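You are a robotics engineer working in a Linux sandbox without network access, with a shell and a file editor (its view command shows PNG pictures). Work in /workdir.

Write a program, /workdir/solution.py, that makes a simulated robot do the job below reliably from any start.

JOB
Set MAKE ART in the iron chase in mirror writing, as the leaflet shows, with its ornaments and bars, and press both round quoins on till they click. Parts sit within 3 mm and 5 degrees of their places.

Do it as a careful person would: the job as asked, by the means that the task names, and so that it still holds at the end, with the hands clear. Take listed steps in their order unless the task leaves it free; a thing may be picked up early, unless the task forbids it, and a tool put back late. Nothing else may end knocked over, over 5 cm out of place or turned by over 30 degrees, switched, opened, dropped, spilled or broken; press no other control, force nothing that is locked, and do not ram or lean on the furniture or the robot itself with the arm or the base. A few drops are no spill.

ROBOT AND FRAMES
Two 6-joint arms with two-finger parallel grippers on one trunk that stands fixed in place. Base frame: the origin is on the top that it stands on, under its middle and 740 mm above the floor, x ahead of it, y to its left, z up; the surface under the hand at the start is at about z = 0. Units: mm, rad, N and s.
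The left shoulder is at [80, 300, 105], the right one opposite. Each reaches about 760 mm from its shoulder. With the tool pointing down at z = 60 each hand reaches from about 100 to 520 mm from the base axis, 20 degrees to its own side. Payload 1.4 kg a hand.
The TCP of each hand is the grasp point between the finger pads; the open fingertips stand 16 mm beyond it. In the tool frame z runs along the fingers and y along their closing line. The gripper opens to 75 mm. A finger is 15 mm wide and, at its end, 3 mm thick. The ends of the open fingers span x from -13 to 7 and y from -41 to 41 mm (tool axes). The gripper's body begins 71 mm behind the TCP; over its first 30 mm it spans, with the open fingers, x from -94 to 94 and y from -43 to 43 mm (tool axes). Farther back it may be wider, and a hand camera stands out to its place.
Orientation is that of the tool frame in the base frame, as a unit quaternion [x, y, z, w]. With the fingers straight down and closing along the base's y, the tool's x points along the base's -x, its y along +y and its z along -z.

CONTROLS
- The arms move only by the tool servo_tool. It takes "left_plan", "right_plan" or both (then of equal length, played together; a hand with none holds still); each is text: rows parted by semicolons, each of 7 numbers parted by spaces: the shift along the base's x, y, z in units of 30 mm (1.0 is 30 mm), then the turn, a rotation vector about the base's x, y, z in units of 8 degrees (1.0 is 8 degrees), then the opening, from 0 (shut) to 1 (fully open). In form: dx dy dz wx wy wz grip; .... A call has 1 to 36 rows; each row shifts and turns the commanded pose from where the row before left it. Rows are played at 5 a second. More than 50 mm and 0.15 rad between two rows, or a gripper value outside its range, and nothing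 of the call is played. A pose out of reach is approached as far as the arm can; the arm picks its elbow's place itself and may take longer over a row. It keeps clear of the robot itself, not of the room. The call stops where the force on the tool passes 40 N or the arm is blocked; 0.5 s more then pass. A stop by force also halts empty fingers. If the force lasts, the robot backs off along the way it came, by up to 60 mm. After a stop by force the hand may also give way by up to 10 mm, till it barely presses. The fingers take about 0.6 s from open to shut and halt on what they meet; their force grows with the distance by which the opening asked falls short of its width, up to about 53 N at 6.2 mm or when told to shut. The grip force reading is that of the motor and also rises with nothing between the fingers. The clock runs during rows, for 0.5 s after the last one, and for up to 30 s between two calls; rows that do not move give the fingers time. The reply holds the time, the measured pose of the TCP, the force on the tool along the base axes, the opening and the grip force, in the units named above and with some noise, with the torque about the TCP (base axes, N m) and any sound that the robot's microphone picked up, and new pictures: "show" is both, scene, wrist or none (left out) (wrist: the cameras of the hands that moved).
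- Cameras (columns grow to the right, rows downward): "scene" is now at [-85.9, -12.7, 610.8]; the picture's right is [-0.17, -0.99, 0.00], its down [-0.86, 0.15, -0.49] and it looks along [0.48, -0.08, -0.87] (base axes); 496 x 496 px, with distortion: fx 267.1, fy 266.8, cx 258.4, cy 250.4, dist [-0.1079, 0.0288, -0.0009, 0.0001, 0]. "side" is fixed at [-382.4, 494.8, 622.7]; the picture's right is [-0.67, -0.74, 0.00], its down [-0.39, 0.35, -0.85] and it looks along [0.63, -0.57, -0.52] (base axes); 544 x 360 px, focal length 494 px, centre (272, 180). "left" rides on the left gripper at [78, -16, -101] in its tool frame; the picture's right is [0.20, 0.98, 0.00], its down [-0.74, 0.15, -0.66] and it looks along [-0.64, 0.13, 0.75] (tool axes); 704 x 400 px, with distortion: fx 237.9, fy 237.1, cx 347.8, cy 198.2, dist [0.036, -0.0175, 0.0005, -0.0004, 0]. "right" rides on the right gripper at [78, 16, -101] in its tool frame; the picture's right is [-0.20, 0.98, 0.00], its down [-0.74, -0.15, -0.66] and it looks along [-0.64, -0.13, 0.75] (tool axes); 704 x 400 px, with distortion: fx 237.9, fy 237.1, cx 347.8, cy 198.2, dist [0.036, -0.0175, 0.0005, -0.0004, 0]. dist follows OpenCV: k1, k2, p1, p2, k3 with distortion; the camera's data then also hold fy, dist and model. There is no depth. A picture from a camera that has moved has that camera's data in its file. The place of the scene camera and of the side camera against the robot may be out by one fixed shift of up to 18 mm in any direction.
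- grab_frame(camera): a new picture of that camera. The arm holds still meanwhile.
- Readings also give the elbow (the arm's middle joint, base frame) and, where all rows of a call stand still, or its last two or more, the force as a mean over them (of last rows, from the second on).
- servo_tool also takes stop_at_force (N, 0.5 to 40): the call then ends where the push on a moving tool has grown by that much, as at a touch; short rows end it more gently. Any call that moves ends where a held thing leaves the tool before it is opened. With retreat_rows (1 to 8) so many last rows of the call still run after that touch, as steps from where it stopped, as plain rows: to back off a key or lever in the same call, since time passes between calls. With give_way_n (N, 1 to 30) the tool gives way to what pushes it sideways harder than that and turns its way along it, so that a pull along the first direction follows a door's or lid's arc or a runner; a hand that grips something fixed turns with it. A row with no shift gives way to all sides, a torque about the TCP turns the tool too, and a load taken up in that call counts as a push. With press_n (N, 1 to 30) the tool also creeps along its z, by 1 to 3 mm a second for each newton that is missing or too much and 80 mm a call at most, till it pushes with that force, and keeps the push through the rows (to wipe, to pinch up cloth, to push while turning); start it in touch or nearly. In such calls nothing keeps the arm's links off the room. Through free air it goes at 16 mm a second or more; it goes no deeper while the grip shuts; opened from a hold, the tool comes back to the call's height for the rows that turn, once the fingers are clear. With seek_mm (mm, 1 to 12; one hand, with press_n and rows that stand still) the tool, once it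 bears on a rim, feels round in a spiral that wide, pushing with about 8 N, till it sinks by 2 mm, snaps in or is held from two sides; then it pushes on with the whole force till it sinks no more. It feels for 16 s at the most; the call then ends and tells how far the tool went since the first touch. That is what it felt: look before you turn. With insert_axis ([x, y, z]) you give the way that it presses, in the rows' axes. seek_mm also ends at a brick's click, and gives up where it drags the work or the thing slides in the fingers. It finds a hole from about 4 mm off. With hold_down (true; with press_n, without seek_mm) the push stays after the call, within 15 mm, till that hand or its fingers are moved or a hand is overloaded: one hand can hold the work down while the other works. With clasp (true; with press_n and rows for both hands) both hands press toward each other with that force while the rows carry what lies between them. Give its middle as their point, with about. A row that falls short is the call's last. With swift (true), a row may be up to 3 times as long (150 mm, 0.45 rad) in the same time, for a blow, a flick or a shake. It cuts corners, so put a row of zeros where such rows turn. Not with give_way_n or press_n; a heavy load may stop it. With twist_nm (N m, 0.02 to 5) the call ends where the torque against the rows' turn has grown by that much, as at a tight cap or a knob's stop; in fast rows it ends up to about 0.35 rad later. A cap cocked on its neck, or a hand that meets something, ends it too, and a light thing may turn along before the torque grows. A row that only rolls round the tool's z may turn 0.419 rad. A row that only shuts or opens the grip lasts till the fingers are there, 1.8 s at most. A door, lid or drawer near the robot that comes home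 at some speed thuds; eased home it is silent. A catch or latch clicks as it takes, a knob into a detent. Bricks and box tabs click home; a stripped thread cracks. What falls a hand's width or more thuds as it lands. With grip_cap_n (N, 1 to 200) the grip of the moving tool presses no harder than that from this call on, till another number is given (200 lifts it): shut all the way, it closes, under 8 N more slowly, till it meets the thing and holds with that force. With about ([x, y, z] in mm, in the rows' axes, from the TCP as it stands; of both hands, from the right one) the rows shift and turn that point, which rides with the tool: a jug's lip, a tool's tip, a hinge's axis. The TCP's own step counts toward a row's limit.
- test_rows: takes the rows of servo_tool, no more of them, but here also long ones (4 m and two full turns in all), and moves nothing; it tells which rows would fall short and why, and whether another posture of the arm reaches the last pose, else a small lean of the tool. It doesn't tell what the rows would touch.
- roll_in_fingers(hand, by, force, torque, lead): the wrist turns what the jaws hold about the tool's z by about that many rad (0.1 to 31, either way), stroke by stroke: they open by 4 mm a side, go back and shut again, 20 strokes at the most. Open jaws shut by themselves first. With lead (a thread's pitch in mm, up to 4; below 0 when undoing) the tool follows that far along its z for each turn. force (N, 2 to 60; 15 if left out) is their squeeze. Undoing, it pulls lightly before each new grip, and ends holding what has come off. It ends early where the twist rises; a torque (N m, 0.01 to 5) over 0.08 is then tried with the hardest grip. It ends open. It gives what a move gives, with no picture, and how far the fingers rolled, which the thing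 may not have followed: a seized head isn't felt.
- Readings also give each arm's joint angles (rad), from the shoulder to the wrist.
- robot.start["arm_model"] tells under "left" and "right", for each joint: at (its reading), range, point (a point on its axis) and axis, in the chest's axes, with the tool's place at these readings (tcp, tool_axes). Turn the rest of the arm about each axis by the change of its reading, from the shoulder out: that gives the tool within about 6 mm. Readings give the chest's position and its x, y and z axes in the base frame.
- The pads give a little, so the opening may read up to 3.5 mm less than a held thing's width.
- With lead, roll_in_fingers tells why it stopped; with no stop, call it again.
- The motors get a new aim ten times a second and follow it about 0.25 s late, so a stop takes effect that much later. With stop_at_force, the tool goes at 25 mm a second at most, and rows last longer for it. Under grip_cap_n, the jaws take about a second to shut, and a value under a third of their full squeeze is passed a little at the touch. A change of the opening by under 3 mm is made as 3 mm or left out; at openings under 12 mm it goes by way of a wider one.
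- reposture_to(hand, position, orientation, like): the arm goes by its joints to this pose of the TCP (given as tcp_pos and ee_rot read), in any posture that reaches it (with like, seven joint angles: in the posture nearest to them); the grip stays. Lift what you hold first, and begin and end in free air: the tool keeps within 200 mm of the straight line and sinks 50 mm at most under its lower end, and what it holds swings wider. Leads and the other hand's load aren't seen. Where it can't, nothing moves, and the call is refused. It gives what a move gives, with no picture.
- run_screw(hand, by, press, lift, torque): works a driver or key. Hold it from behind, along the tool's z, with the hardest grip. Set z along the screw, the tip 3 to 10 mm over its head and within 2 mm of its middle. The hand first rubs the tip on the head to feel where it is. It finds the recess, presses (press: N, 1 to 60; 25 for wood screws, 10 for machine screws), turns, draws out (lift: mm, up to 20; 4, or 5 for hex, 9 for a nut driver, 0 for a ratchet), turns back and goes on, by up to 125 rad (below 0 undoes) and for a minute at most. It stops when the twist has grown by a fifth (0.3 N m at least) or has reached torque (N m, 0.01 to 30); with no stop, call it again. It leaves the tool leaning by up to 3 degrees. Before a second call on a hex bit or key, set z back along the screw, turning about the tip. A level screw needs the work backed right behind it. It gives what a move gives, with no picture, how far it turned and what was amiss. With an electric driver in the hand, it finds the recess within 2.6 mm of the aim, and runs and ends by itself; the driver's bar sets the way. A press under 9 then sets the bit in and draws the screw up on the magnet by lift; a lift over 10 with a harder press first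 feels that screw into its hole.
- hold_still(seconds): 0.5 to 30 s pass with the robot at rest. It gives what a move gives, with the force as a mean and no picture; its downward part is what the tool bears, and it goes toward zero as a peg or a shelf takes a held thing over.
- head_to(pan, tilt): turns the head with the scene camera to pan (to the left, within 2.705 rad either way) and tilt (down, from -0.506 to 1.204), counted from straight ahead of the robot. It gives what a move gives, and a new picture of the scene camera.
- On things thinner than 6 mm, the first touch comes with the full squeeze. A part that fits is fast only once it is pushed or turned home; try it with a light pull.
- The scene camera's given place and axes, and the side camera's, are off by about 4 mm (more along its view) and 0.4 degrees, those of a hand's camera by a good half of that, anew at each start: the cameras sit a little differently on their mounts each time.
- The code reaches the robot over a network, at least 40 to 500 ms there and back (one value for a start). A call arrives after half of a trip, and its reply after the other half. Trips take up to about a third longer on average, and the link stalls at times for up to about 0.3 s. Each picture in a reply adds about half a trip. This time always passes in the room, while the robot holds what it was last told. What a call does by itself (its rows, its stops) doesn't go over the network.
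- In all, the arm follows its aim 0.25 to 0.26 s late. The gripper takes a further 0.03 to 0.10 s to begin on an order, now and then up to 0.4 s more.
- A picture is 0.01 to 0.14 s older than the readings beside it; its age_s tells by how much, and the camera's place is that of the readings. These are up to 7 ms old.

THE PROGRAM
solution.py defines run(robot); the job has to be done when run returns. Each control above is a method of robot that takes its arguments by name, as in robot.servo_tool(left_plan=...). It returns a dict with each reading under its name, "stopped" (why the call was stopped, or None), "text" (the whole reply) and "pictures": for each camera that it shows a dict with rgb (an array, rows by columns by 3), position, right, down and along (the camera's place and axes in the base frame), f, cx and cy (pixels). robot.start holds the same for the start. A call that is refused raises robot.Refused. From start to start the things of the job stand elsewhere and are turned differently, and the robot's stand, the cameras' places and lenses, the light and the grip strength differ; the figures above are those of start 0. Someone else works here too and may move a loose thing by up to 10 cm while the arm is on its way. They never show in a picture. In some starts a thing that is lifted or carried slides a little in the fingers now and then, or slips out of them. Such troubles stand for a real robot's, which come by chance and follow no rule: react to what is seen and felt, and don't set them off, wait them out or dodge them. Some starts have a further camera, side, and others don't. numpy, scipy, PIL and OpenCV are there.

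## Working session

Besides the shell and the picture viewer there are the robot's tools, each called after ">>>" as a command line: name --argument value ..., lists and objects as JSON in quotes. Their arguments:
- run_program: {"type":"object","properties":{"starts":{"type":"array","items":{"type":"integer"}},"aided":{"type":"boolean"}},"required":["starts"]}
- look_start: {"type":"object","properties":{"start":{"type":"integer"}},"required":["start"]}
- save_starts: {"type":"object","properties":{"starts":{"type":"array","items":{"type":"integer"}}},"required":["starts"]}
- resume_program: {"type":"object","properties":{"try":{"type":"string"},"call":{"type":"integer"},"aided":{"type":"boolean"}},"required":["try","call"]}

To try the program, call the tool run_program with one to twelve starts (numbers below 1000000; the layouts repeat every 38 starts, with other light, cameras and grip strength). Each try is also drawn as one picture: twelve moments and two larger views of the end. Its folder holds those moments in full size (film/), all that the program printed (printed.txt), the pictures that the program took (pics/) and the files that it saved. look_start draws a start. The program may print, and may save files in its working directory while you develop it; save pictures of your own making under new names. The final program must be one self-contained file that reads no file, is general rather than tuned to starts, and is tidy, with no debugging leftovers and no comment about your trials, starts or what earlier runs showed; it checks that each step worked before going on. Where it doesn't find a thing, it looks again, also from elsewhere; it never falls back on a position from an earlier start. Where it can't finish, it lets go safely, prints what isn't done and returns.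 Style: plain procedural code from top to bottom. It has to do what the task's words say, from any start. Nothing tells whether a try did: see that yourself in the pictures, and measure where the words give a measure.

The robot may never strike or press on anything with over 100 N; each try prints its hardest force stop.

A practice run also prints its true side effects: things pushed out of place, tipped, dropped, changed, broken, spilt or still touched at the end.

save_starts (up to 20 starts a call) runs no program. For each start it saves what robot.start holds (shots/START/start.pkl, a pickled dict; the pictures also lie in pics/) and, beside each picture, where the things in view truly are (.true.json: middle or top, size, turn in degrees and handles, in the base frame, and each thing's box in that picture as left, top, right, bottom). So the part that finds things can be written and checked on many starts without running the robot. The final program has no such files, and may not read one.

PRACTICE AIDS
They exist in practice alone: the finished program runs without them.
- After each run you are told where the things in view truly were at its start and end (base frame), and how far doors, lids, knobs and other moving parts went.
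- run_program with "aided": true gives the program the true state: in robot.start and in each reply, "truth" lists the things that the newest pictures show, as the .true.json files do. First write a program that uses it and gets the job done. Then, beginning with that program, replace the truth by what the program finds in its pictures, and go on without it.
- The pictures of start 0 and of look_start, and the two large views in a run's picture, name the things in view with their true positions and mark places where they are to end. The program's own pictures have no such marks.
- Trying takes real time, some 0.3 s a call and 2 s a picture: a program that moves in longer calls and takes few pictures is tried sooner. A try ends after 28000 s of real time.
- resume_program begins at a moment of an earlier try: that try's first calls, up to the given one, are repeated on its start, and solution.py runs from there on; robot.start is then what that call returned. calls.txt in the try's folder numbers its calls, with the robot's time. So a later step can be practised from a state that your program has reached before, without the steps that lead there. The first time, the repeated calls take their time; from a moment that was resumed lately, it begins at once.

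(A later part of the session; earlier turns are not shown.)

View /workdir/runs/072_start4086/film.png

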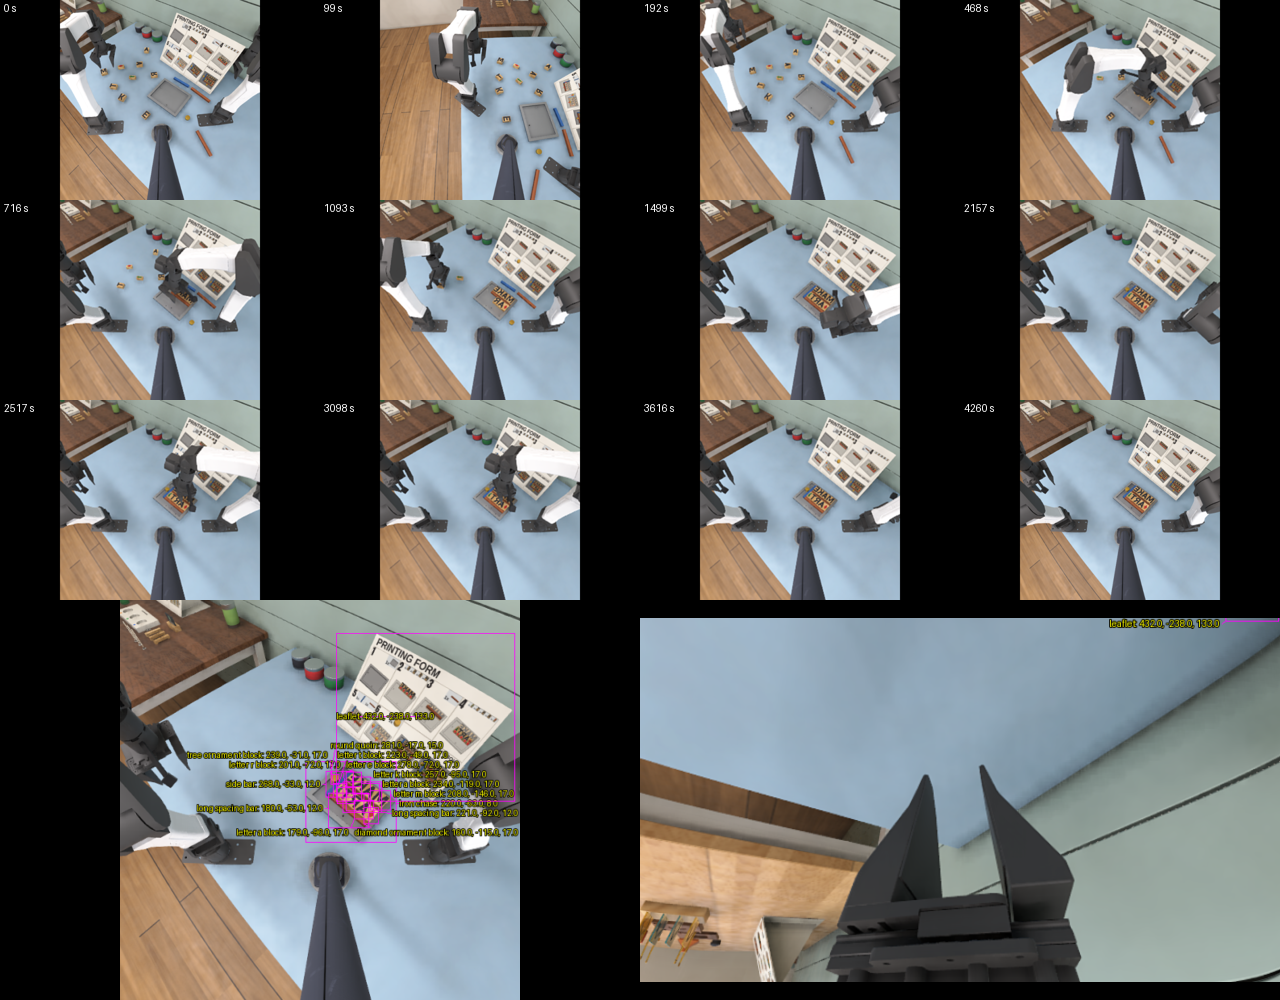

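```bash
cd /workdir; cat src/80_plan.py; head -c 600 runs/072_start4086/calls.txt; ls runs/072_start4086/pics | wc -l
```

```text
# ---------------------------------------------------------------- choosing grips

HOVER = 34.   # how far over a grip or a place the hand stops to look
TIP_HEIGHT = {'long bar': 3.5, 'side bar': 3.5, 'quoin': 8.}   # of the fingertips over a part's underside; blocks: 7
SHUT = finger_points(0)
LEANS = (0, 8, 16, 24, 32, 40, -10, -20, -30, -38)   # the hand's tilt, in degrees
QUARTER_TURNS = ((48, -38), (40, -38), (48, -30), (-38, 48), (-38, 40), (-30, 48))


def grips_for(kind, leans=LEANS, sides=(0,)):
    """Ways to hold a part with the hand tilted by those degrees. pose is the tool's pose in the part's frame."""
    grips, count = [], 16 if kind == 'quoin' else 4 if kind in GLYPHS else 2
    for yaw, lean, side in product(np.arange(count) * 2 * np.pi / count, np.radians(leans), np.radians(sides)):
        length, width = SIZE[kind][:2] if abs(np.cos(yaw)) > .5 else SIZE[kind][1::-1]
        places = (0, -22, 22, -34, 34, -46, 46) if length > 50 else (0,)
        if kind in GLYPHS and abs(lean) > .5:
            places = (0, np.sign(lean) * (8 - length / 2), np.sign(lean) * (4 - length / 2))
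        for along in places:
            pose = flat(0, 0, yaw) @ tool((along, 0, 0), 0, lean, side) @ shift(1.5, 0, -8)
            pose = raised(pose, TIP_HEIGHT.get(kind, 7.) - apply(pose, SHUT)[:, 2].min())
            pose = raised(pose, max(0, 2.5 - apply(pose, finger_points(width + 14))[:, 2].min()) if side else 0)
            cost = (lean / .3) ** 2 * (1 if lean > 0 else 2) + (3.5 * along / length) ** 2 + (side / .1) ** 2
            grips.append(Record(pose=pose, width=width, cost=cost))
    return grips


def scant_grips(kind):
    """Ways to hold a part that others close in: a bar by its very end, a block by what stands above the bars."""
    moves = [shift(-12, 0, 0), shift(12, 0, 0)] if kind in LENGTHWISE else [shift(0, 0, 8.5)]
    grips = [Record(pose=move @ grip.pose, width=grip.width, cost=grip.cost + 3)
             for move in moves for grip in grips_for(kind)]
    return [grip for grip in grips if abs(grip.pose[0, 3]) < SIZE[kind][0] / 2 - 5]


def toppled_grips(kind, lie, leans):
    """Ways to hold a part that lies so, with the hand tilted by a first angle where it takes the part and by a
    second where it lays it down. laid is the part's pose then; only grips that turn it toward upright count."""
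    grips, count = [], 16 if kind == 'quoin' and lie[2, 2] < -.7 else 4
    for yaw, (first, second) in product(np.arange(count) * 2 * np.pi / count, np.radians(leans)):
        laid = lie if first == second else grounded(kind, rot([0, first - second, 0]) @ rot([0, 0, -yaw]) @ lie[:3, :3])
        pose = inv(lie) @ tool(middle_of(kind, lie), yaw, first) @ shift(1.5, 0, -8)
        for T in (lie, laid):
            pose = inv(T) @ raised(T @ pose, max(0, 3.5 - apply(T @ pose, SHUT)[:, 2].min()))
        cost = (first / .5) ** 2 if first == second else 5 * (np.pi / 2 - abs(first - second)) + (first < 0)
        if first == second or laid[2, 2] > lie[2, 2] + .5:
            grips.append(Record(pose=pose, width=SIZE[kind][np.abs(pose[:3, 1]).argmax()], laid=laid,
                                cost=cost + middle_of(kind, laid)[2] / 10))
    return grips


def turns_of(kind):
    """The turns about the upright that leave a part as it was."""
    count = 16 if kind == 'quoin' else 2 if kind in HALF_TURN_ALIKE else 1
    return [flat(0, 0, 2 * np.pi * k / count) for k in range(count)]


def strain(job, arm, poses):
    """A cost for working at each pose: nothing with room in all joints and all round and far from earlier
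    trouble, and infinite out of reach."""
    poses, offsets = np.array(poses), job.belief[arm.slots]
    joints, hovering = ik(arm.hand, poses), raised(poses, HOVER)
    room = np.minimum(joint_room(joints - offsets), joint_room(ik(arm.hand, hovering) - offsets))
    hovering[:, :2, 3] += 16 * np.c_[np.cos(joints[:, 0]), np.sin(joints[:, 0])]
    leeway, foot = np.minimum(room, joint_room(ik(arm.hand, hovering) - offsets)), foot_room(arm.hand, poses)
    wrist = wrist_room(job, arm.hand, poses)
    cost = sum(weight * np.maximum(0, 1 - share) ** 2
               for weight, share in ((3, leeway / .3), (10, foot / 18), (10, wrist / 40)))
    for q in arm.troubles:
        apart = ((joints - q) ** 2).sum(1)
        cost += 6 * np.exp(-apart / .06) + 6 * np.exp(-apart / .0002)
    return np.where((room > .05) & (foot > -20) & (wrist > 8), cost, np.inf)


def can_work_at(job, arm, goal, force=3., stir=6.):
    """Whether the hand has a route to a pose, and the robot lets it stir there and bear down with a force."""
    q = ik(arm.hand, goal)
    around = [ik(arm.hand, shift(*(stir * np.array(way))) @ goal)
              for way in ((1, 0, -.8), (0, 1, -.8), (-1, 0, -.8), (0, -1, -.8))]
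    pressing = q + lead_for(arm.hand, q, (0, 0, 0), (0, 0, -force))
    if find_route(job, arm, raised(goal, HOVER), [q, *around, pressing]) is None:
        trace('say', job, 'CANNOT work at', arm.hand, goal[:3, 3], q)  #D
        arm.troubles.append(q)
        return False
    return True


def room_on_way_down(pose, balls, boxes):
    return clearance([raised(pose, up) for up in (0, 6, 14, HOVER)], balls, boxes)


def opening_for(job, arm, part, grip, pose):
    """The widest useful opening with which the hand gets down to a part at that pose, or None."""
    goal = pose @ grip.pose
    boxes = obstacles(job, arm, goal[:3, 3], part)
    for extra, need in ((20, 6), (14, 4), (9, 2), (6, 1)):
        balls = hand_balls(arm.hand, grip.width + extra)
        if lowest(goal, balls[balls[:, 3] > 0]) > 6 and room_on_way_down(goal, balls, boxes) > need:
            return grip.width + extra
    return None


def drop_for(job, arm, part, in_hand, width, seat):
    """Where to set a part down, short of its seat, so that it and the fingers have room. Gives seat and room."""
    goal = job.chase @ seat @ inv(in_hand)
    boxes, hand = obstacles(job, arm, goal[:3, 3], part), hand_balls(arm.hand, width + 3)
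    if part.kind == 'quoin':
        return seat, room_on_way_down(goal, hand, boxes)
    balls = np.vstack([hand, part_balls(part.kind, in_hand)])
    boxes = [b for b in boxes if clearance([goal], balls, [b]) < 25]
    gaps = [(9.5, 11, 12.5) if axis == LENGTHWISE.get(part.kind) else (4, 5.5, 7, 8.5, 10, 12, 15) for axis in (0, 1)]
    offsets = np.array([(-x, -y, 0) for x in gaps[0] for y in gaps[1]])
    points = apply(goal, balls[:, :3]) + (offsets @ job.chase[:3, :3].T)[:, None]
    rooms = np.minimum(*[(distances(points + (0, 0, up), boxes) - balls[:, 3]).min(1) for up in (0, 9)])
    best = np.argmax(np.minimum(rooms, 4.5) + offsets.sum(1) / 10)
    return shift(*offsets[best]) @ seat, rooms[best]


def ways_to_pick(job, part, grips):
    """Those of the grips with which the arms can take a part from where it lies, cheapest first."""
    ways, pose = [], pose_of(job, part)
    for arm in job.arms.values():
        for number, cost in enumerate(strain(job, arm, [pose @ grip.pose for grip in grips])):
            grip = grips[number]
            opening = opening_for(job, arm, part, grip, pose) if cost < np.inf else None
            if opening:
                ways.append(Record(arm=arm, grip=grip, number=number, opening=opening, seat=None, spot=None,
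                                   cost=cost + grip.cost + (20 - opening + grip.width) ** 2 / 60
                                   + .3 * (arm.hand != job.hand)))
    return sorted(ways, key=lambda way: way.cost)


def ways_to_set(job, part, seat):
    """The grips with which the arms can set a part in its seat, cheapest first."""
    ways, grips, rooms = [], grips_for(part.kind), {}
    for arm in job.arms.values():
        for turn in turns_of(part.kind):
            for number, cost in enumerate(strain(job, arm, [job.chase @ seat @ turn @ grip.pose for grip in grips])):
                grip = grips[number]
                key = arm.hand, np.rint(100 * turn @ grip.pose).astype(int).tobytes()
                if cost < np.inf and key not in rooms:
                    rooms[key] = drop_for(job, arm, part, inv(grip.pose), grip.width, seat @ turn)[1]
                if cost < np.inf and rooms[key] > 1:
                    ways.append(Record(arm=arm, grip=grip, number=number, seat=seat @ turn,
                                       cost=cost + max(0, 3 - rooms[key])))
    return sorted(ways, key=lambda way: way.cost + way.grip.cost)


def free_spots(job, part, lie):
    """Poses on the table with room round them for a part that lies so."""
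    clear = cv2.erode(table_top(job).astype(np.uint8), np.ones((15, 15), np.uint8)) > 0
    points = GROUND[::3, ::3][(clear & job.bare)[::3, ::3]]
    points = points[(points[:, 0] > 100) & (points[:, 0] < 500) & (np.abs(points[:, 1]) < 480)]
    spots = np.array([flat(x, y, yaw) for x, y, _ in points for yaw in np.arange(12) * np.pi / 6]).reshape(-1, 4, 4)
    along = np.array([(k * (SIZE[part.kind][0] - 14) / 4, 0, 5, 1) for k in range(-2, 3)])
    points = np.einsum('pij,nj->pni', spots, along)[..., :3]
    return spots[distances(points, obstacles(job, without=part) + job.tins).min(1) > 48] @ lie


def roomy(job, arm, part, goal, width):
    """Whether the hand has ample room to lay a part down at a pose of the tool, and to open there."""
    balls = np.vstack([hand_balls(arm.hand, width + extra) for extra in (0, 20)])
    boxes = obstacles(job, arm, goal[:3, 3], part)
    return lowest(goal, balls[balls[:, 3] > 0]) > 6 and room_on_way_down(goal, balls, boxes) > 8


def plan_relay(job, part, picks, sets, lie=np.eye(4)):
    """The cheapest way to lay a part on the table so that a second grip takes it further, or None."""
    spots = free_spots(job, part, lie)
    if not (len(spots) and picks and sets):
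        return None
    picks, sets = picks[:16], sets[:16]
    first = np.array([way.cost + strain(job, way.arm, spots @ way.grip.pose) for way in picks])
    second = np.array([way.cost + way.grip.cost + strain(job, way.arm, spots @ way.grip.pose) for way in sets])
    carried = sum(np.linalg.norm(spots[:, :2, 3] - T[:2, 3], axis=1) for T in (pose_of(job, part), job.chase))
    costs = first.min(0) + second.min(0) + carried / 500
    for k in np.argsort(costs)[:min(200, np.isfinite(costs).sum())]:
        ways = picks[first[:, k].argmin()], sets[second[:, k].argmin()]
        if all(roomy(job, way.arm, part, spots[k] @ way.grip.pose, way.grip.width) for way in ways):
            return Record(**dict(vars(ways[0]), spot=spots[k], cost=costs[k] + 2.5))
    return None


def plan_righting(job, part):
    """The cheapest way to give a toppled part a quarter turn toward upright, or else to lay it where it can get one."""
    grips = toppled_grips(part.kind, lie_of(part), QUARTER_TURNS)
    plans = [plan_relay(job, part, [way], [way], way.grip.laid) for way in ways_to_pick(job, part, grips)[:4]]
    plans = list(filter(None, plans))
    if not plans or min(plan.cost for plan in plans) > 12 and not part.relayed:
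        picks = ways_to_pick(job, part, toppled_grips(part.kind, lie_of(part), np.c_[LEANS, LEANS]))
        turning = [Record(arm=arm, grip=grip, cost=3.) for grip in grips for arm in job.arms.values()]
        plans.append(plan_relay(job, part, picks, turning, lie_of(part)))
    return min(filter(None, plans), key=lambda plan: plan.cost, default=None)


def plan_for(job, part, seat):
    """The cheapest way to get a part to its seat, with one grip or by way of the table, or None.
    Grips that tilt far or sideways serve only to fetch a part that no other grip reaches well."""
    if toppled(part):
        return plan_righting(job, part)
    picks, sets = ways_to_pick(job, part, grips_for(part.kind)), ways_to_set(job, part, seat)
    unlike = sets[::len(turns_of(part.kind))]
    taking = {(way.arm.hand, way.number): way for way in picks}
    plans = [Record(**dict(vars(pick), seat=way.seat, cost=pick.cost + way.cost))
             for way in sets for pick in [taking.get((way.arm.hand, way.number))] if pick]
    if not plans or min(plan.cost for plan in plans) > 3.5 and not part.relayed:
        plans.append(plan_relay(job, part, picks, unlike))
    if not picks or picks[0].cost > 15:
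        tilted = grips_for(part.kind, (-16, 0, 16, 32, 40, 48), (0, -9, 9, -17, 17))
        plans.append(plan_relay(job, part, ways_to_pick(job, part, tilted), unlike))
    return min(filter(None, plans), key=lambda plan: plan.cost, default=None)


def plan_removal(job, number):
    """If a part lies loose in the chase or was set after the one for this place, it may be in the way.
    Gives the last part that can be taken out then, with a plan for that; or None."""
    seated = sorted((part for part in job.parts if part.place in range(QUOIN_PLACES[0])), key=lambda part: -part.place)
    strays = [part for part in loose_parts(job) if in_chase(job, part.pose[:3, 3]) and not toppled(part)]
    for part in strays + (seated if seated and seated[0].place > number else []):
        picks = ways_to_pick(job, part, grips_for(part.kind) + scant_grips(part.kind))
        plan = plan_relay(job, part, picks, picks)
        if plan is not None:
            return part, plan
    return None


def pushing_poses(part, axis):
    """Costs and poses of the shut fingers against a part, for a push along the chase's x (0) or y (1)."""
    way, size = np.eye(3)[axis], np.array(SIZE[part.kind], float)
    own = int(abs(part.seat[axis, 1]) > .7)
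    inward = np.sign(part.seat[axis, own]) * np.eye(3)[own]
    top, broad, options = FLOOR + size[2], size[1 - own], []
    for yaw, cost in ((90, 0), (-90, 0), (180, .5), (120, 1), (-120, 1), (150, 1.5), (-150, 1.5), (65, 2), (-65, 2)):
        for lean in (0, .15, .3, .45, -.2):
            for side in (0, .15, -.15, .3, -.3):
                pose = tool((0, 0, 0), axis * np.pi / 2 + np.radians(yaw), lean, side)
                pose = raised(pose, top - 11 - apply(pose, SHUT)[:, 2].min())
                points = apply(pose, SHUT)
                front = (points @ way)[points[:, 2] < top + .5].max()
                tip = points[points[:, 2] < top - 8]
                if front - (tip @ way).max() > 3.5:
                    continue
                touch = tip.mean(0) * (1 - way) * (1, 1, 0) + front * way
                for along in (0, 17, -17, 27, -27) if broad > 50 else (0, 3, -3, 6, -6):
                    face = apply(part.seat, np.eye(3)[1 - own] * along - inward * size[own] / 2) * (1, 1, 0)
                    options.append((cost + (lean / .25) ** 2 + (side / .15) ** 2 + 5 * abs(along) / broad,
                                    shift(*(face - touch)) @ pose))
    return options


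def plan_push(job, part, axis, gap):
    """An arm, a pose of its fingers against a part, and how far behind that they can come down; or None."""
    way, options, ranked = np.eye(3)[axis], pushing_poses(part, axis), []
    for arm in job.arms.values():
        costs = sum(strain(job, arm, [job.chase @ shift(*(way * by)) @ pose for _, pose in options])
                    for by in (-5, gap + 6))
        around = hand_balls(arm.hand, 0), obstacles(job, arm, pose_of(job, part)[:3, 3], part)
        ranked += [(cost + more / 2 + 1.5 * (arm.hand != job.hand), arm, pose, around)
                   for (cost, pose), more in zip(options, costs) if more < np.inf]
    for back, need in ((5, 2.5), (3.5, 1.2), (2.5, .3)):
        for _, arm, pose, around in sorted(ranked, key=lambda option: option[0]):
            if clearance([job.chase @ shift(*(way * gap)) @ pose], *around) > .4 * need and \
                    room_on_way_down(job.chase @ shift(*(way * -back)) @ pose, *around) > need:
                return arm, pose, back
    return None


1 1.0 s test_rows
2 1.1 s test_rows
3 4.8 s servo_tool
4 6.3 s servo_tool
5 6.4 s grab_frame
6 6.9 s test_rows
7 7.0 s test_rows
8 10.4 s servo_tool
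9 12.0 s servo_tool
10 12.2 s grab_frame
11 13.7 s head_to
12 15.6 s test_rows
13 15.7 s test_rows
14 17.6 s servo_tool
15 17.8 s test_rows
16 18.0 s test_rows
17 23.9 s servo_tool
18 24.8 s servo_tool
19 25.5 s test_rows
20 25.6 s test_rows
21 29.3 s servo_tool
22 30.2 s servo_tool
23 30.7 s test_rows
24 30.8 s test_rows
25 36.5 s servo_tool
26 37.4 s servo_tool
27 37.8 s test_rows
28 38.0 s test_rows
29 41.4 s servo_tool
30 42.3 s servo_tool
31 596
```

```bash
cd /workdir; cat src/85_work.py
```

```text
# ---------------------------------------------------------------- picking, placing and pushing

def seat_of(number):
    return flat(*PLACES[number][1:], FLOOR)


def go_over(job, arm, goal, height=HOVER):
    """Takes the hand over a pose. A bar is carried higher than other parts, as its free end may dip."""
    more = 22 * (arm.load is not None and arm.load.kind in LENGTHWISE)
    ups = [up for up in (more, more / 2) if reachable(job, arm, [raised(goal, height + up)])[0]]
    rise(job, arm, 40 + more)
    if not travel(job, arm, raised(goal, height + max(ups, default=0))):
        arm.troubles.append(ik(arm.hand, goal))
        raise Setback('the %s hand did not get through' % arm.hand)


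def let_go(job, arm, opening):
    """Opens the fingers, which also ends a push, and lifts the hand off."""
    part, arm.load = arm.load, None
    part.held = False
    set_opening(job, arm, opening)
    rise(job, arm, 38)


def loosen(job, part):
    """Counts a part as loose, even if it lies in the chase."""
    part.pose, part.seat, part.place, part.pushes = pose_of(job, part), None, None, []
    part.done = part.astray = False


def pick(job, part, plan):
    """Grips a part, lifts it and measures how it sits between the fingers."""
    arm, grip = use(job, plan.arm.hand), plan.grip
    loosen(job, part)
    arm.troubles.append(ik(arm.hand, part.pose @ grip.pose))
    go_over(job, arm, part.pose @ grip.pose)
    for within in (4., 2., 2.):
        before = part.pose
        view = look(job, arm)
        if not see_loose(job, view, part, within):
            lose(job, part, before)
        if part.pose[:3, 2] @ before[:3, 2] < 0:
            raise Setback('the %s lies the other way round' % part.kind)
        if part.kind == 'quoin':
            part.pose = part.pose @ flat(0, 0, yaw_of(inv(part.pose) @ before))
        goal = part.pose @ grip.pose
        if miss(job, arm, goal)[0] < 8:
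            break
        settle(job, arm, raised(goal, HOVER), 3., 5.)
    if part.kind in GLYPHS and not toppled(part) and not in_chase(job, part.pose[:3, 3]):
        arm.levels.append(part.pose[:3, 3])
    note_parts(job, view, part)
    if not any(other is part for other in job.parts):
        raise Setback('the %s was misread' % part.kind)
    if room_on_way_down(goal, balls_of(arm), obstacles(job, arm, goal[:3, 3], part)) < -1:
        raise Setback('something lies beside the %s' % part.kind)
    if settle(job, arm, above(arm, goal, 20), 1.5, 4.) or miss(job, arm, goal)[0] < 4:
        settle(job, arm, goal, 1.5)
    if np.abs(miss(job, arm, goal)).max() > 5:
        job.lost_at = part.pose[:3, 3]
        raise Setback('the fingers met something beside the %s' % part.kind)
    off = twist_between(goal, tool_pose(job, arm)) * (1, 0, 1, 0, 1, 0)
    part.in_hand, part.width = inv(nudged(grip.pose, off)), grip.width
    set_opening(job, arm, 0)
    if abs(arm.opening + 1.5 - grip.width) > 3.5:
        set_opening(job, arm, plan.opening)
        lose(job, part, part.pose, 'the fingers did not close on the %s')
    arm.load, part.held, arm.troubles = part, True, arm.troubles[:-1]
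    rise(job, arm)
    see_held(look(job, arm), part)


def lay_down(job, arm, spot):
    """Lays what the hand holds on the table."""
    part, spot = arm.load, raised(spot, level_at(job, arm, spot[:3, 3]))
    go_over(job, arm, spot @ inv(part.in_hand))
    view = look(job, arm)
    see_held(view, part)
    note_parts(job, view)
    goal = spot @ inv(part.in_hand)
    if clearance([goal], balls_of(arm), obstacles(job, arm)) < 1:
        arm.troubles.append(ik(arm.hand, goal))
        raise Setback('something lies where the %s was to go' % part.kind)
    settle(job, arm, above(arm, goal, 12), 3., 4.)
    creep(job, arm, raised(goal, -5))
    slacken(job, arm)
    before, part.relayed = part.pose, True
    part.pose = at_rest(part.kind, tool_pose(job, arm) @ part.in_hand)
    let_go(job, arm, part.width + 16)
    if before[2, 2] < .7 < part.pose[2, 2]:
        lose(job, part, part.pose, 'the %s was righted and has to be read anew')


def put_aside(job, arm):
    """Lays what the hand holds on the nearest free spot of the table."""
    part, spots = arm.load, free_spots(job, arm.load, lie_of(arm.load))
    if len(spots):
        goals = spots @ inv(part.in_hand)
        costs = strain(job, arm, goals) + np.linalg.norm(goals[:, :3, 3] - tool_pose(job, arm)[:3, 3], axis=1) / 200
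        for k in np.argsort(costs)[:min(200, np.isfinite(costs).sum())]:
            if roomy(job, arm, part, goals[k], part.width):
                return lay_down(job, arm, spots[k])
    raise GiveUp('there is no room to lay the %s down' % part.kind)


def aim_at(job, arm, seat):
    """Looks at the chase and at what the hand holds. Gives the tool's pose with the part at that seat."""
    view = look(job, arm)
    keep_chase(job, view)
    see_held(view, arm.load)
    return job.chase @ seat @ inv(arm.load.in_hand)


def held_off(job, arm, seat):
    """Looks how far the held part is from a seat, along the chase's axes."""
    aim_at(job, arm, seat)
    off = (inv(job.chase) @ tool_pose(job, arm) @ arm.load.in_hand - seat)[:3, 3]
    trace('say', job, 'held off', arm.load.kind, off)  #D
    return off


def set_in(job, arm, seat):
    """Lowers a block or bar into the chase short of its seat, and slides it there as far as the fingers allow.
    A bar is not slid lengthwise, as its far end may be high enough to ride onto the wall."""
    part = arm.load
    drop, _ = drop_for(job, arm, part, part.in_hand, part.width, seat)
    go_over(job, arm, job.chase @ drop @ inv(part.in_hand))
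    for _ in range(3):
        settle(job, arm, above(arm, aim_at(job, arm, drop), 25), 3., 4.)
        goal = aim_at(job, arm, drop)
        down = settle(job, arm, above(arm, goal, 25), 1., 5.) and settle(job, arm, above(arm, goal, 1), 2., 2.)
        if down and (part.kind in GLYPHS or held_off(job, arm, drop)[2] < 6):   # a bar can swivel onto a pin
            break
        rise(job, arm)
    else:
        arm.troubles.append(ik(arm.hand, goal))
        raise Setback('the %s does not go down into the chase' % part.kind)
    short = (seat - drop)[:3, 3] * (np.arange(3) != LENGTHWISE.get(part.kind))
    balls, boxes = hand_balls(arm.hand, part.width + 3), obstacles(job, arm, goal[:3, 3])
    for way in np.array([(1, 1, 0), (1, 0, 0), (0, 1, 0), (0, 0, 0)]) * (short > 0):
        end = job.chase @ shift(*(way * (short + 2))) @ drop @ inv(part.in_hand)
        if clearance([end], balls, boxes) > .8:
            break
    for over, height in ((4, 1), (2, -3)) if way.any() else ((0, -3),):
        glide(job, arm, job.chase @ shift(*(way * (short + over) + (0, 0, height))) @ drop @ inv(part.in_hand), 4)
    trace('say', job, 'released', way, (inv(job.chase) @ tool_pose(job, arm) @ part.in_hand)[2] - (0, 0, 0, FLOOR))  #D
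    part.seat = shift(*(way * short)) @ drop
    let_go(job, arm, part.width + 4)


def see_strayed(job, view, part):
    """Looks for a part of the form that has been shoved well off its seat. Tells whether it was there."""
    seat = part.seat
    others = [pose_of(job, other) for other in job.parts if other.kind == part.kind and other is not part]
    for kind, pose, _ in sightings(view):
        taken = any(np.linalg.norm((other - pose)[:2, 3]) < 15 for other in others)
        if kind == part.kind and in_chase(job, pose[:3, 3]) and not taken:
            guesses = [levelled(inv(job.chase) @ pose, FLOOR) @ turn for turn in turns_of(kind)]
            part.seat = min(guesses, key=lambda guess: abs(yaw_of(inv(seat) @ guess)))
            if see_seated(job, view, part, 4.):
                return True
    part.seat = seat
    return False


def measure(job, part):
    """Measures a part in the chase. One that doesn't lie flat there is looked for anew."""
    arm, good_views = job.arms[job.hand], 0
    set_opening(job, arm, 75)
    for attempt, within in enumerate((2.5, 4., 6., 6.)):
        point = pose_of(job, part)[:3, 3]
        view = look_at(job, arm, point, height=70, turn=attempt - 2) if attempt or arm.parked else look(job, arm)
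        if view is not None and see_chase(job, view):
            good_views += 1
            if see_seated(job, view, part, within) or attempt > 1 and see_strayed(job, view, part):
                return
        chase_may_have_moved(job, 3.)
    if good_views:
        job.fallen = part.kind
        lose(job, part, pose_of(job, part))
    job.chase_lost = True
    raise Setback('lost sight of the chase')


def unseat(job, part):
    """Gives up a part's seat in the chase, so that it is picked up anew."""
    loosen(job, part)
    raise Setback('the %s is not in its place' % part.kind)


def push(job, part, axis, gap):
    """Pushes a part with the shut fingers along the chase's x (0) or y (1) till it bears.
    Tells whether there was room to try."""
    plan, way = plan_push(job, part, axis, gap), np.eye(3)[axis]
    if plan is None:
        return False
    arm, pose, back = plan
    behind = shift(*(way * -back)) @ pose
    rise(job, use(job, arm.hand))
    arm.asked = 0.
    arm.troubles.append(ik(arm.hand, job.chase @ behind))
    go_over(job, arm, job.chase @ behind, 26)
    keep_chase(job, look(job, arm))
    if settle(job, arm, above(arm, job.chase @ behind, 17), 1.2, 4.) and settle(job, arm, job.chase @ behind, 2.):
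        glide(job, arm, job.chase @ shift(*(way * (gap + 2))) @ pose, 4)
        bear(job, arm, TIP, 2.5 * job.chase[:3, axis])
        glide(job, arm, job.chase @ shift(*(way * (gap - 1 - back))) @ pose)
        part.seat, part.pushes = shift(*(way * gap)) @ part.seat, part.pushes + [axis]
        arm.troubles.pop()
    rise(job, arm, 38)
    chase_may_have_moved(job, 1.)
    return True


def push_anew(job, kind):
    """Counts the outer bar of a kind as not done, so that it is pushed against the type once more."""
    for bar in job.parts:
        if bar.place == max(number for number, place in enumerate(PLACES) if place[0] == kind):
            bar.done, bar.pushes = False, [LENGTHWISE[kind]]


def offset_of(part):
    """How far a part is short of its place along the chase's x and y, and how far it is turned."""
    seat = seat_of(part.place)
    skew = wrap(yaw_of(inv(seat) @ part.seat), 2 * np.pi / len(turns_of(part.kind)))
    return seat[:2, 3] - part.seat[:2, 3], 0. if part.kind == 'quoin' else skew


def tighten(job, part):
    """Pushes a part till it lies against its neighbours. A bar is pushed at least once each way, first lengthwise.
    Play that can't be pushed out is first left to the pushes on the parts that follow."""
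    for attempt in range(8):
        measure(job, part)
        gaps, skew = offset_of(part)
        trace('say', job, 'gaps', part.kind, gaps, np.degrees(skew))  #D
        play = gaps + abs(skew) * np.abs(part.seat[1::-1, :2]) @ SIZE[part.kind][:2] / 4
        urge = play + 3 * (abs(skew) > .06)
        if part.kind in LENGTHWISE:
            urge += [(axis not in part.pushes) * (30 if axis == LENGTHWISE[part.kind] else 3) for axis in (0, 1)]
        axes = [axis for axis in np.argsort(-urge) if urge[axis] > min(1.1 + .3 * attempt, 2.2) and attempt < 7]
        if not any(push(job, part, axis, max(0., gaps[axis])) for axis in axes):
            break
    closed_in = any(other.place is not None and other.place > part.place for other in job.parts)
    astray = play.max() > 6 or gaps.min() < -3 or abs(skew) > .15
    if astray and (part.astray or not closed_in):
        unseat(job, part)
    part.seat, part.done, part.astray = seat_of(part.place) if play.max() < 2.2 else part.seat, True, astray
```

```bash
cd /workdir/runs/072_start4086; ls pics | grep png | sort -n | tail -n +150 | head -100 | tr '\n' ' '; cat pics/$(ls pics | grep json | sort -n | sed -n 200p); cat /workdir/dev/sheet.py; cat /workdir/src/87_quoin.py /workdir/src/88_fallen.py
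```

```text
1120_right.png 1125_right.png 1129_right.png 1131_right.png 1134_right.png 1137_right.png 1140_right.png 1142_right.png 1144_right.png 1146_right.png 1182_right.png 1203_right.png 1219_right.png 1232_right.png 1443_right.png 1447_right.png 1451_right.png 1456_right.png 1463_right.png 1467_right.png 1469_right.png 1473_right.png 1512_right.png 1516_right.png 1520_right.png 1525_right.png 1532_right.png 1536_right.png 1538_right.png 1543_right.png 1552_right.png 1569_right.png 1798_right.png 1802_right.png 1806_right.png 1811_right.png 1818_right.png 1822_right.png 1824_right.png 1828_right.png 1867_right.png 1871_right.png 1875_right.png 1880_right.png 1887_right.png 1891_right.png 1893_right.png 1897_right.png 1936_right.png 1940_right.png 1944_right.png 1949_right.png 1956_right.png 1960_right.png 1962_right.png 1966_right.png 2005_right.png 2009_right.png 2013_right.png 2018_right.png 2025_right.png 2029_right.png 2032_right.png 2036_right.png 2074_right.png 2078_right.png 2082_right.png 2087_right.png 2094_right.png 2099_right.png 2101_right.png 2105_right.png 2143_right.png 2147_right.png 2151_right.png 2156_right.png 2163_right.png 2167_right.png 2169_right.png 2174_right.png 2212_right.png 2216_right.png 2220_right.png 2225_right.png 2232_right.png 2236_right.png 2238_right.png 2242_right.png 2273_right.png 2284_right.png 2589_right.png 2593_right.png 2598_right.png 2603_right.png 2611_right.png 2615_right.png 2617_right.png 2621_right.png 2659_right.png 2663_right.png {"position": [113.5, -321.9, 222.4], "right": [0.9879, 0.1548, -0.0072], "down": [0.137, -0.851, 0.5069], "along": [0.0723, -0.5018, -0.862], "f": 237.9, "cx": 347.8, "cy": 198.2, "fy": 237.1, "dist": [0.036, -0.0175, 0.0005, -0.0004, 0], "model": "radial", "age_s": 0.026}import sys,glob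,os,cv2,numpy as np
run=sys.argv[1]; F=sorted([f for f in glob.glob(f'/workdir/runs/{run}/pics/*.png')],key=lambda f:int(os.path.basename(f).split('_')[0]))
a,b,st=map(int,sys.argv[2:5]); crop=list(map(int,sys.argv[5].split(','))) if len(sys.argv)>5 else None
s=float(sys.argv[6]) if len(sys.argv)>6 else .5; cols=int(sys.argv[7]) if len(sys.argv)>7 else 4
G=[f for f in F if a<=int(os.path.basename(f).split('_')[0])<=b and 'scene' not in f and 'side' not in f][::st]
ims=[]
for f in G:
    im=cv2.imread(f)
    if crop: im=im[crop[1]:crop[3],crop[0]:crop[2]]
    im=cv2.resize(im,None,fx=s,fy=s,interpolation=cv2.INTER_CUBIC if s>1 else cv2.INTER_AREA)
    ims.append(cv2.putText(im,os.path.basename(f)[:-4],(3,14),0,.5,(0,0,255),1))
while len(ims)%cols: ims.append(ims[0]*0)
cv2.imwrite('/workdir/v/a.png',np.vstack([np.hstack(ims[i:i+cols]) for i in range(0,len(ims),cols)])); print(len(G))
# ---------------------------------------------------------------- locking the form

# Where a quoin is aimed, try by try: toward its bar and along it.
AIMS = ((0, 0), (0, 0), (-.9, 0), (.9, 0), (0, 1.3), (0, -1.3), (0, 0), (-1.6, 0), (1.4, 0), (-1, 1.8), (-1, -1.8),
        (0, 0))
ENTRY = PIN_TOP - FLOOR   # how high over its seat a quoin meets the pin


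def line_up(job, arm, over):
    """Holds a quoin so that a turn of the shoulder alone takes it to a pose in the chase."""
    settle(job, arm, above(arm, aim_at(job, arm, over), 9), 3., 3.)
    for _ in range(4):
        slacken(job, arm)
        goal = aim_at(job, arm, over)
        for turns in range(4):
            here = true_joints(job, arm)
            if turns == 3 or np.abs(fine_joints(arm.hand, here, goal) - here)[WRIST[:2]].max() < .003:
                break
            creep(job, arm, goal, WRIST, ease_off=False)
        if turns == 0:
            break
    return goal


def sight_error(job, arm, spot):
    """How far off the camera sees the held quoin, along the chase's axes. It judges the quoin's direction better than
    its distance, so the quoin is rested lightly on a spot of the wall, where its true height is known."""
    part = arm.load
    goal = job.chase @ spot @ inv(part.in_hand)
    room = room_on_way_down(raised(goal, 3), balls_of(arm), obstacles(job, arm, goal[:3, 3]))
    if room < 2 or strain(job, arm, [goal])[0] == np.inf or not can_work_at(job, arm, goal):
        return np.zeros(3)
    go_over(job, arm, goal)
    goal = line_up(job, arm, spot)
    creep(job, arm, raised(goal, -7), SHOULDER)
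    aim_at(job, arm, spot)
    hand = inv(job.chase) @ tool_pose(job, arm)
    height = apply(hand @ part.in_hand, circle(0, 0, 0, 8, 16)[:, :3])[:, 2].min() - WALL_TOP
    ray = hand[:3, :3] @ (arm.mount - part.in_hand)[:3, 3]
    trace('say', job, 'gauge', height, (hand @ part.in_hand - spot)[:3, 3], ray * height / ray[2])  #D
    return ray / ray[2] * np.clip(height, -3.5, 2)


def press_held(job, arm, seat):
    """Presses the held quoin down harder and harder while it is seen to be on its pin.
    Tells whether it is, and where it lies from its seat along the chase's axes."""
    for force, height in ((8, ENTRY - 2), (26, ENTRY - 4.5), (33, ENTRY - 4.5)):
        off = held_off(job, arm, seat)
        trace('say', job, 'quoin', force, off)  #D
        if not job.clicked and (off[2] > height or np.linalg.norm(off[:2]) > 4):
            return False, off
        if not job.clicked:
            bear(job, arm, arm.load.in_hand[:3, 3], (0, 0, -force))
        if job.clicked:
            break
    return True, off


def set_quoin(job, arm, seat):
    """Lowers a quoin, now here and now there, till it goes onto its pin, and presses it on."""
    part, job.clicked, drift = arm.load, False, np.zeros(2)
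    bar, to_bar = ('side bar', np.eye(2)) if seat[0, 3] < -50 else ('long bar', np.eye(2)[::-1])
    seems = shift(*sight_error(job, arm, shift(*(-20 * to_bar[0]), WALL_TOP - FLOOR) @ seat)) @ seat
    go_over(job, arm, job.chase @ seat @ inv(part.in_hand))
    for aim in AIMS @ to_bar:
        trace('say', job, 'peck', aim, drift)  #D
        goal = line_up(job, arm, shift(*(aim - drift), ENTRY) @ seems)
        creep(job, arm, raised(goal, -3), SHOULDER)
        if held_off(job, arm, seems)[2] < ENTRY + 2:   # else it rests on the bar, which a harder push would roll over
            creep(job, arm, raised(goal, -ENTRY - 3), SHOULDER)
        on_pin, off = press_held(job, arm, seems)
        if on_pin:
            let_go(job, arm, part.width + 10)
            part.seat, part.done = seat, job.clicked
            return
        if np.linalg.norm(off[:2] - aim) < 3.5:
            drift = np.clip(drift + .5 * (off[:2] - aim), -2, 2)
        creep(job, arm, raised(goal, 10), SHOULDER)
    push_anew(job, bar)
    arm.troubles.append(ik(arm.hand, goal))
    raise Setback('the quoin does not go onto its pin')


def press_quoin(job, part):
    """Presses with the shut fingers on top of a quoin that hasn't clicked yet."""
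    measure(job, part)
    if np.linalg.norm(offset_of(part)[0]) > 4:
        unseat(job, part)
    job.clicked, part.seat = False, seat_of(part.place)
    top = apply(job.chase @ part.seat, (0, 0, SIZE['quoin'][2]))
    ways = [(3 * lean ** 2 + .1 * (arm.hand != job.hand) + strain(job, arm, [pose])[0], arm, pose)
            for arm in job.arms.values() for lean in (0, .2, .4, -.2) for yaw in np.arange(12) * np.pi / 6
            for pose in [tool(top, yaw, lean) @ shift(-2, 0, -16)]]
    for _, arm, pose in sorted(ways, key=lambda way: way[0])[:20]:
        rise(job, use(job, arm.hand))
        arm.asked = 0.
        if can_work_at(job, arm, pose, 45):
            break
    over = inv(job.chase) @ pose
    arm.troubles.append(ik(arm.hand, pose))
    go_over(job, arm, pose, 20)
    keep_chase(job, look(job, arm))
    settle(job, arm, above(arm, job.chase @ over, 12), 1.5)
    creep(job, arm, job.chase @ raised(over, -4))
    for force in (33, 45):
        if not job.clicked:
            bear(job, arm, (2, 0, 16), (0, 0, -force))
    rise(job, arm)
    part.done = job.clicked
    if not part.done:
        raise Setback('the quoin does not click')


# ---------------------------------------------------------------- a part that has fallen onto something

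def colour_of(kind):
    return 'block' if kind in GLYPHS else kind


def stray_colour(job, view, kind):
    """For each pixel, the share of the picture round it that has a kind's colour where no known part would."""
    telling, glyphs = view.free.copy(), np.zeros_like(view.free)
    for part in job.parts:
        pose, (x, y, z) = inv(view.pose) @ pose_of(job, part), np.array(SIZE[part.kind]) * (.5, .5, 1) + 3
        hull = apply(pose, corners(x, y, z) + corners(x, y, -3))
        if colour_of(part.kind) == colour_of(kind) and hull[:, 2].min() > 20:
            cv2.fillConvexPoly(telling, cv2.convexHull(np.int32(pixels(view, hull) + .5)), 0)
            if part.done and part.kind in GLYPHS:
                shapes = [apply(pose, [(*p, GLYPH_TOP) for p in shape]) for shape in GLYPHS[part.kind]]
                cv2.fillPoly(glyphs, [np.int32(pixels(view, shape) + .5) for shape in shapes], 1)
    telling |= cv2.erode(glyphs, TOUCH, iterations=2) & view.free
    sort_colours(view)
    shown, tested = [cv2.GaussianBlur(np.float32(mask), (0, 0), 3 if kind in LENGTHWISE else 6)
                     for mask in (view.colours[colour_of(kind)] * telling, telling)]
    return (shown + .006) / (tested + .02)


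def read_fallen(views, kind, near, known):
    """The middle and turn of a block that shows its glyph about a point, at a height where two views agree; or None."""
    pairs = []
    for level in (0, FLOOR, WALL_TOP, FLOOR + SIZE['long bar'][2], FLOOR + GLYPH_TOP):
        reads = [read_block(view, np.r_[near[:2], level]) for view in views]
        pairs += combinations([pose for found, pose, merit in reads
                               if found == kind and merit > .75 and distances(middle_of(kind, pose), known) > 5], 2)
    apart = [np.linalg.norm((a - b)[:2, 3]) for a, b in pairs]
    if not pairs or min(apart) > 4:
        return None
    a, b = pairs[np.argmin(apart)]
    return middle_of(kind, (a + b) / 2), yaw_of(a)


def find_fallen(job, arm, kind, near):
    """Looks from several sides for a part that lies on or against something near a point.
    Gives its middle and the turn of its length, or None."""
    steps = np.arange(-135, 136, 3.)
    grid = np.stack(np.meshgrid(steps + near[0], steps + near[1], np.arange(6, 52, 3.), indexing='ij'), -1)
    shares, views = [], []
    for turn in (-1.3, 0, 1.3):
        view = look_at(job, arm, near * (1, 1, 0), height=110, turn=turn, ahead=.5)
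        if view is not None:
            see_chase(job, view)
            uv = pixels(view, apply(inv(view.pose), grid)).reshape(len(steps), -1, 2)
            shares.append(sample(stray_colour(job, view, kind), uv).reshape(grid.shape[:3]))
            views.append(view)
    trace('fallen', job, kind, near, [(view, None) for view in views])  #D
    if len(views) < 2:
        return None
    known = chase_boxes(job.chase)[:4] + [part_box(part.kind, pose_of(job, part)) for part in job.parts]
    room = distances(grid, known)
    excess = (np.mean(shares, 0) - .5) * (room > 2) * (distances(grid, job.furniture) > 20)
    blobs, count = label(excess > 0)
    blobs = [blob for blob in (blobs == k for k in range(1, count + 1)) if 40 < blob.sum() and room[blob].min() < 8]
    if not blobs:
        return None
    blob = max(blobs, key=lambda blob: excess[blob].sum())
    points, weights = grid[blob], excess[blob] ** 2
    middle, axes = np.average(points, 0, weights), np.linalg.eigh(np.cov(points[:, :2].T, aweights=weights))[1]
    trace('say', job, 'FALLEN', kind, middle, blob.sum(), excess[blob].max(), room[blob].min())  #D
    return kind in GLYPHS and read_fallen(views, kind, middle, known) or (middle, np.arctan2(*axes[::-1, 1]))


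def rough_grip(job, arm, kind, middle, turn):
    """An opening and a pose in which the fingers can close on a middle, as low as other things let them; or None."""
    opening, count = (40, 2) if kind in LENGTHWISE else (75 if kind in GLYPHS else 55, 12)
    balls = np.vstack([hand_balls(arm.hand, width) for width in np.linspace(10, opening, 6)])
    boxes, ways = obstacles(job, arm, middle), []
    for yaw, lean in product(turn + np.arange(count) * 2 * np.pi / count, (0, .25, .5, -.25)):
        pose = tool(middle, yaw, lean) @ shift(1.5, 0, -8)
        for up in range(-4, 19, 2):
            if lowest(raised(pose, up), balls) > 7 and clearance([raised(pose, up - 2.5)], balls, boxes) > 2.5:
                cost = up / 2 + (lean / .3) ** 2 + 2 * abs(np.sin(2 * (yaw - turn)))
                ways.append((cost + strain(job, arm, [raised(pose, up)])[0], raised(pose, up)))
                break
    for cost, goal in sorted(ways, key=lambda way: way[0])[:8]:
        if cost < np.inf and can_work_at(job, arm, goal, 1):
            return opening, goal
    return None


def fish_out(job, kind, near):
    """Takes hold of a part that has fallen near a point, if it lies on or against something.
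    How it lies there can't be measured, so the fingers open wide and close on its middle."""
    for _ in range(4):
        arm = job.arms[job.hand]
        set_opening(job, arm, 75)
        found = find_fallen(job, arm, kind, near)
        if found is None:
            return
        near, grip = found[0], rough_grip(job, arm, kind, *found)
        if grip is None:
            use(job, other_hand(arm.hand))
            continue
        (opening, goal), job.unsure = grip, True
        trace('say', job, 'ROUGH', goal[:3, 3], np.degrees(yaw_of(goal @ frame(DOWN))))  #D
        set_opening(job, arm, opening)
        go_over(job, arm, goal, 45)
        if settle(job, arm, above(arm, goal, 25), 2., 4.) and settle(job, arm, goal, 2.5):
            set_opening(job, arm, 0)
            if arm.opening > 8:
                part = new_part(kind, flat(*near[:2], yaw_of(goal @ frame(DOWN)), near[2] - .7 * SIZE[kind][2]))
                part.in_hand, part.width, part.held = inv(goal) @ part.pose, arm.opening + 1.5, True
                arm.load, job.parts = part, job.parts + [part]
                return rise(job, arm, 55)
        arm.troubles.append(ik(arm.hand, goal))
        rise(job, arm, 60)
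```

```bash
cd /workdir; python3 - <<'E'
import glob,json,os
F=sorted(glob.glob('runs/072_start4086/pics/*_right.json'),key=lambda f:int(os.path.basename(f).split('_')[0]))
C={int(l.split()[0]):l.split()[1] for l in open('runs/072_start4086/calls.txt')}
for f in F:
    n=int(os.path.basename(f).split('_')[0])
    if 980<n<1600: d=json.load(open(f)); print(n,C.get(n),d['position'],d['along'])
E
python3 dev/sheet.py 072_start4086 1060 1240 1 0,0,704,400 .45 4
```

```text
988 1474.6 [241.2, -189.8, 143.8] [0.6323, 0.4839, -0.605]
994 1491.0 [241.9, -185.7, 142.7] [0.6336, 0.4944, -0.5951]
997 1491.6 [216.3, 50.2, 176.2] [0.454, -0.5818, -0.6749]
999 1499.1 [213.3, 47.3, 146.0] [0.4792, -0.5563, -0.6789]
1002 1502.3 [216.9, 50.8, 122.4] [0.465, -0.5775, -0.671]
1007 1508.3 [223.0, 51.5, 153.0] [0.4433, -0.5889, -0.6758]
1011 1513.8 [141.7, -12.4, 150.5] [0.5598, 0.409, -0.7206]
1026 1530.3 [146.3, -17.2, 155.1] [0.5534, 0.4141, -0.7226]
1030 1537.4 [249.2, 42.6, 160.1] [0.3737, -0.5013, -0.7804]
1039 1553.9 [244.1, 39.5, 165.6] [0.3792, -0.4935, -0.7828]
1044 1559.7 [129.9, -52.8, 198.6] [0.6658, -0.0126, -0.7461]
1048 1565.3 [209.5, -192.4, 192.2] [0.0444, 0.7141, -0.6987]
1050 1568.0 [241.6, -137.2, 191.9] [0.0187, 0.7129, -0.701]
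1054 1571.3 [72.7, -95.5, 199.3] [0.6636, 0.0703, -0.7448]
1062 1582.2 [141.3, -132.6, 161.2] [-0.6901, 0.0411, -0.7225]
1083 1614.5 [-52.4, -144.3, 217.4] [0.6379, 0.0557, -0.7681]
1087 1627.5 [40.4, -249.5, 206.5] [0.1475, 0.6839, -0.7145]
1091 1638.7 [166.1, -189.3, 208.8] [-0.5923, 0.3847, -0.708]
1096 1657.9 [39.5, -222.2, 227.4] [0.1479, 0.6845, -0.7139]
1103 1685.4 [1.4, -185.0, 153.6] [0.4743, 0.4936, -0.729]
1113 1713.1 [-0.7, -190.5, 160.8] [0.4761, 0.4927, -0.7284]
1120 1727.0 [218.2, -42.2, 167.5] [0.5734, 0.4128, -0.7077]
1125 1731.8 [214.7, -41.0, 139.9] [0.5736, 0.4172, -0.7049]
1129 1736.6 [214.8, -40.4, 139.4] [0.5773, 0.4182, -0.7012]
1131 1738.4 [215.5, -39.0, 132.8] [0.5638, 0.4032, -0.7208]
1134 1742.8 [201.9, -52.8, 158.1] [0.5583, 0.3974, -0.7282]
1137 1745.0 [201.9, -55.2, 141.2] [0.5689, 0.407, -0.7146]
1140 1753.5 [202.4, -53.4, 140.2] [0.5735, 0.4118, -0.7081]
1142 1754.5 [203.0, -53.2, 132.3] [0.5608, 0.3971, -0.7266]
1144 1756.3 [203.8, -52.4, 127.8] [0.5544, 0.3868, -0.7369]
1146 1758.0 [204.0, -52.2, 128.2] [0.5557, 0.3876, -0.7355]
1182 1784.2 [28.3, -389.4, 155.0] [0.6764, -0.1239, -0.726]
1203 1793.8 [87.8, -305.4, 229.1] [0.1899, -0.6809, -0.7073]
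1219 1796.9 [130.2, -404.2, 174.4] [-0.1336, -0.061, -0.9892]
1232 1805.9 [83.7, -297.6, 228.5] [0.2986, -0.6434, -0.7049]
1443 2003.1 [114.9, -407.9, 226.0] [-0.3916, -0.3061, -0.8677]
1447 2007.4 [98.6, -320.3, 223.0] [0.184, -0.4833, -0.8558]
1451 2012.8 [111.3, -318.8, 222.5] [0.0834, -0.5067, -0.858]
1456 2018.0 [84.1, -297.3, 228.4] [0.3003, -0.6439, -0.7037]
1463 2026.3 [127.9, -53.7, 199.4] [0.6707, -0.0005, -0.7418]
1467 2033.4 [210.6, -194.7, 191.3] [0.0437, 0.7177, -0.695]
1469 2038.9 [241.3, -138.0, 192.5] [0.0219, 0.7138, -0.7]
1473 2044.2 [73.0, -95.3, 198.9] [0.671, 0.065, -0.7387]
1512 2091.6 [116.3, -409.9, 225.3] [-0.3942, -0.2964, -0.8699]
1516 2092.4 [101.8, -321.7, 222.1] [0.1759, -0.4837, -0.8574]
1520 2093.4 [113.1, -321.7, 222.8] [0.0769, -0.5003, -0.8625]
1525 2094.4 [85.6, -299.0, 227.6] [0.2973, -0.6479, -0.7012]
1532 2098.1 [128.8, -51.0, 199.2] [0.6691, -0.0075, -0.7431]
1536 2100.7 [210.4, -193.7, 192.4] [0.0452, 0.7159, -0.6967]
1538 2101.2 [240.5, -137.1, 191.8] [0.0166, 0.7135, -0.7004]
1543 2103.1 [73.1, -94.4, 199.5] [0.6644, 0.071, -0.744]
1552 2107.3 [130.1, -399.8, 173.8] [-0.1345, -0.0808, -0.9876]
1569 2112.8 [83.7, -296.2, 227.5] [0.3044, -0.6406, -0.7049]
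21
```

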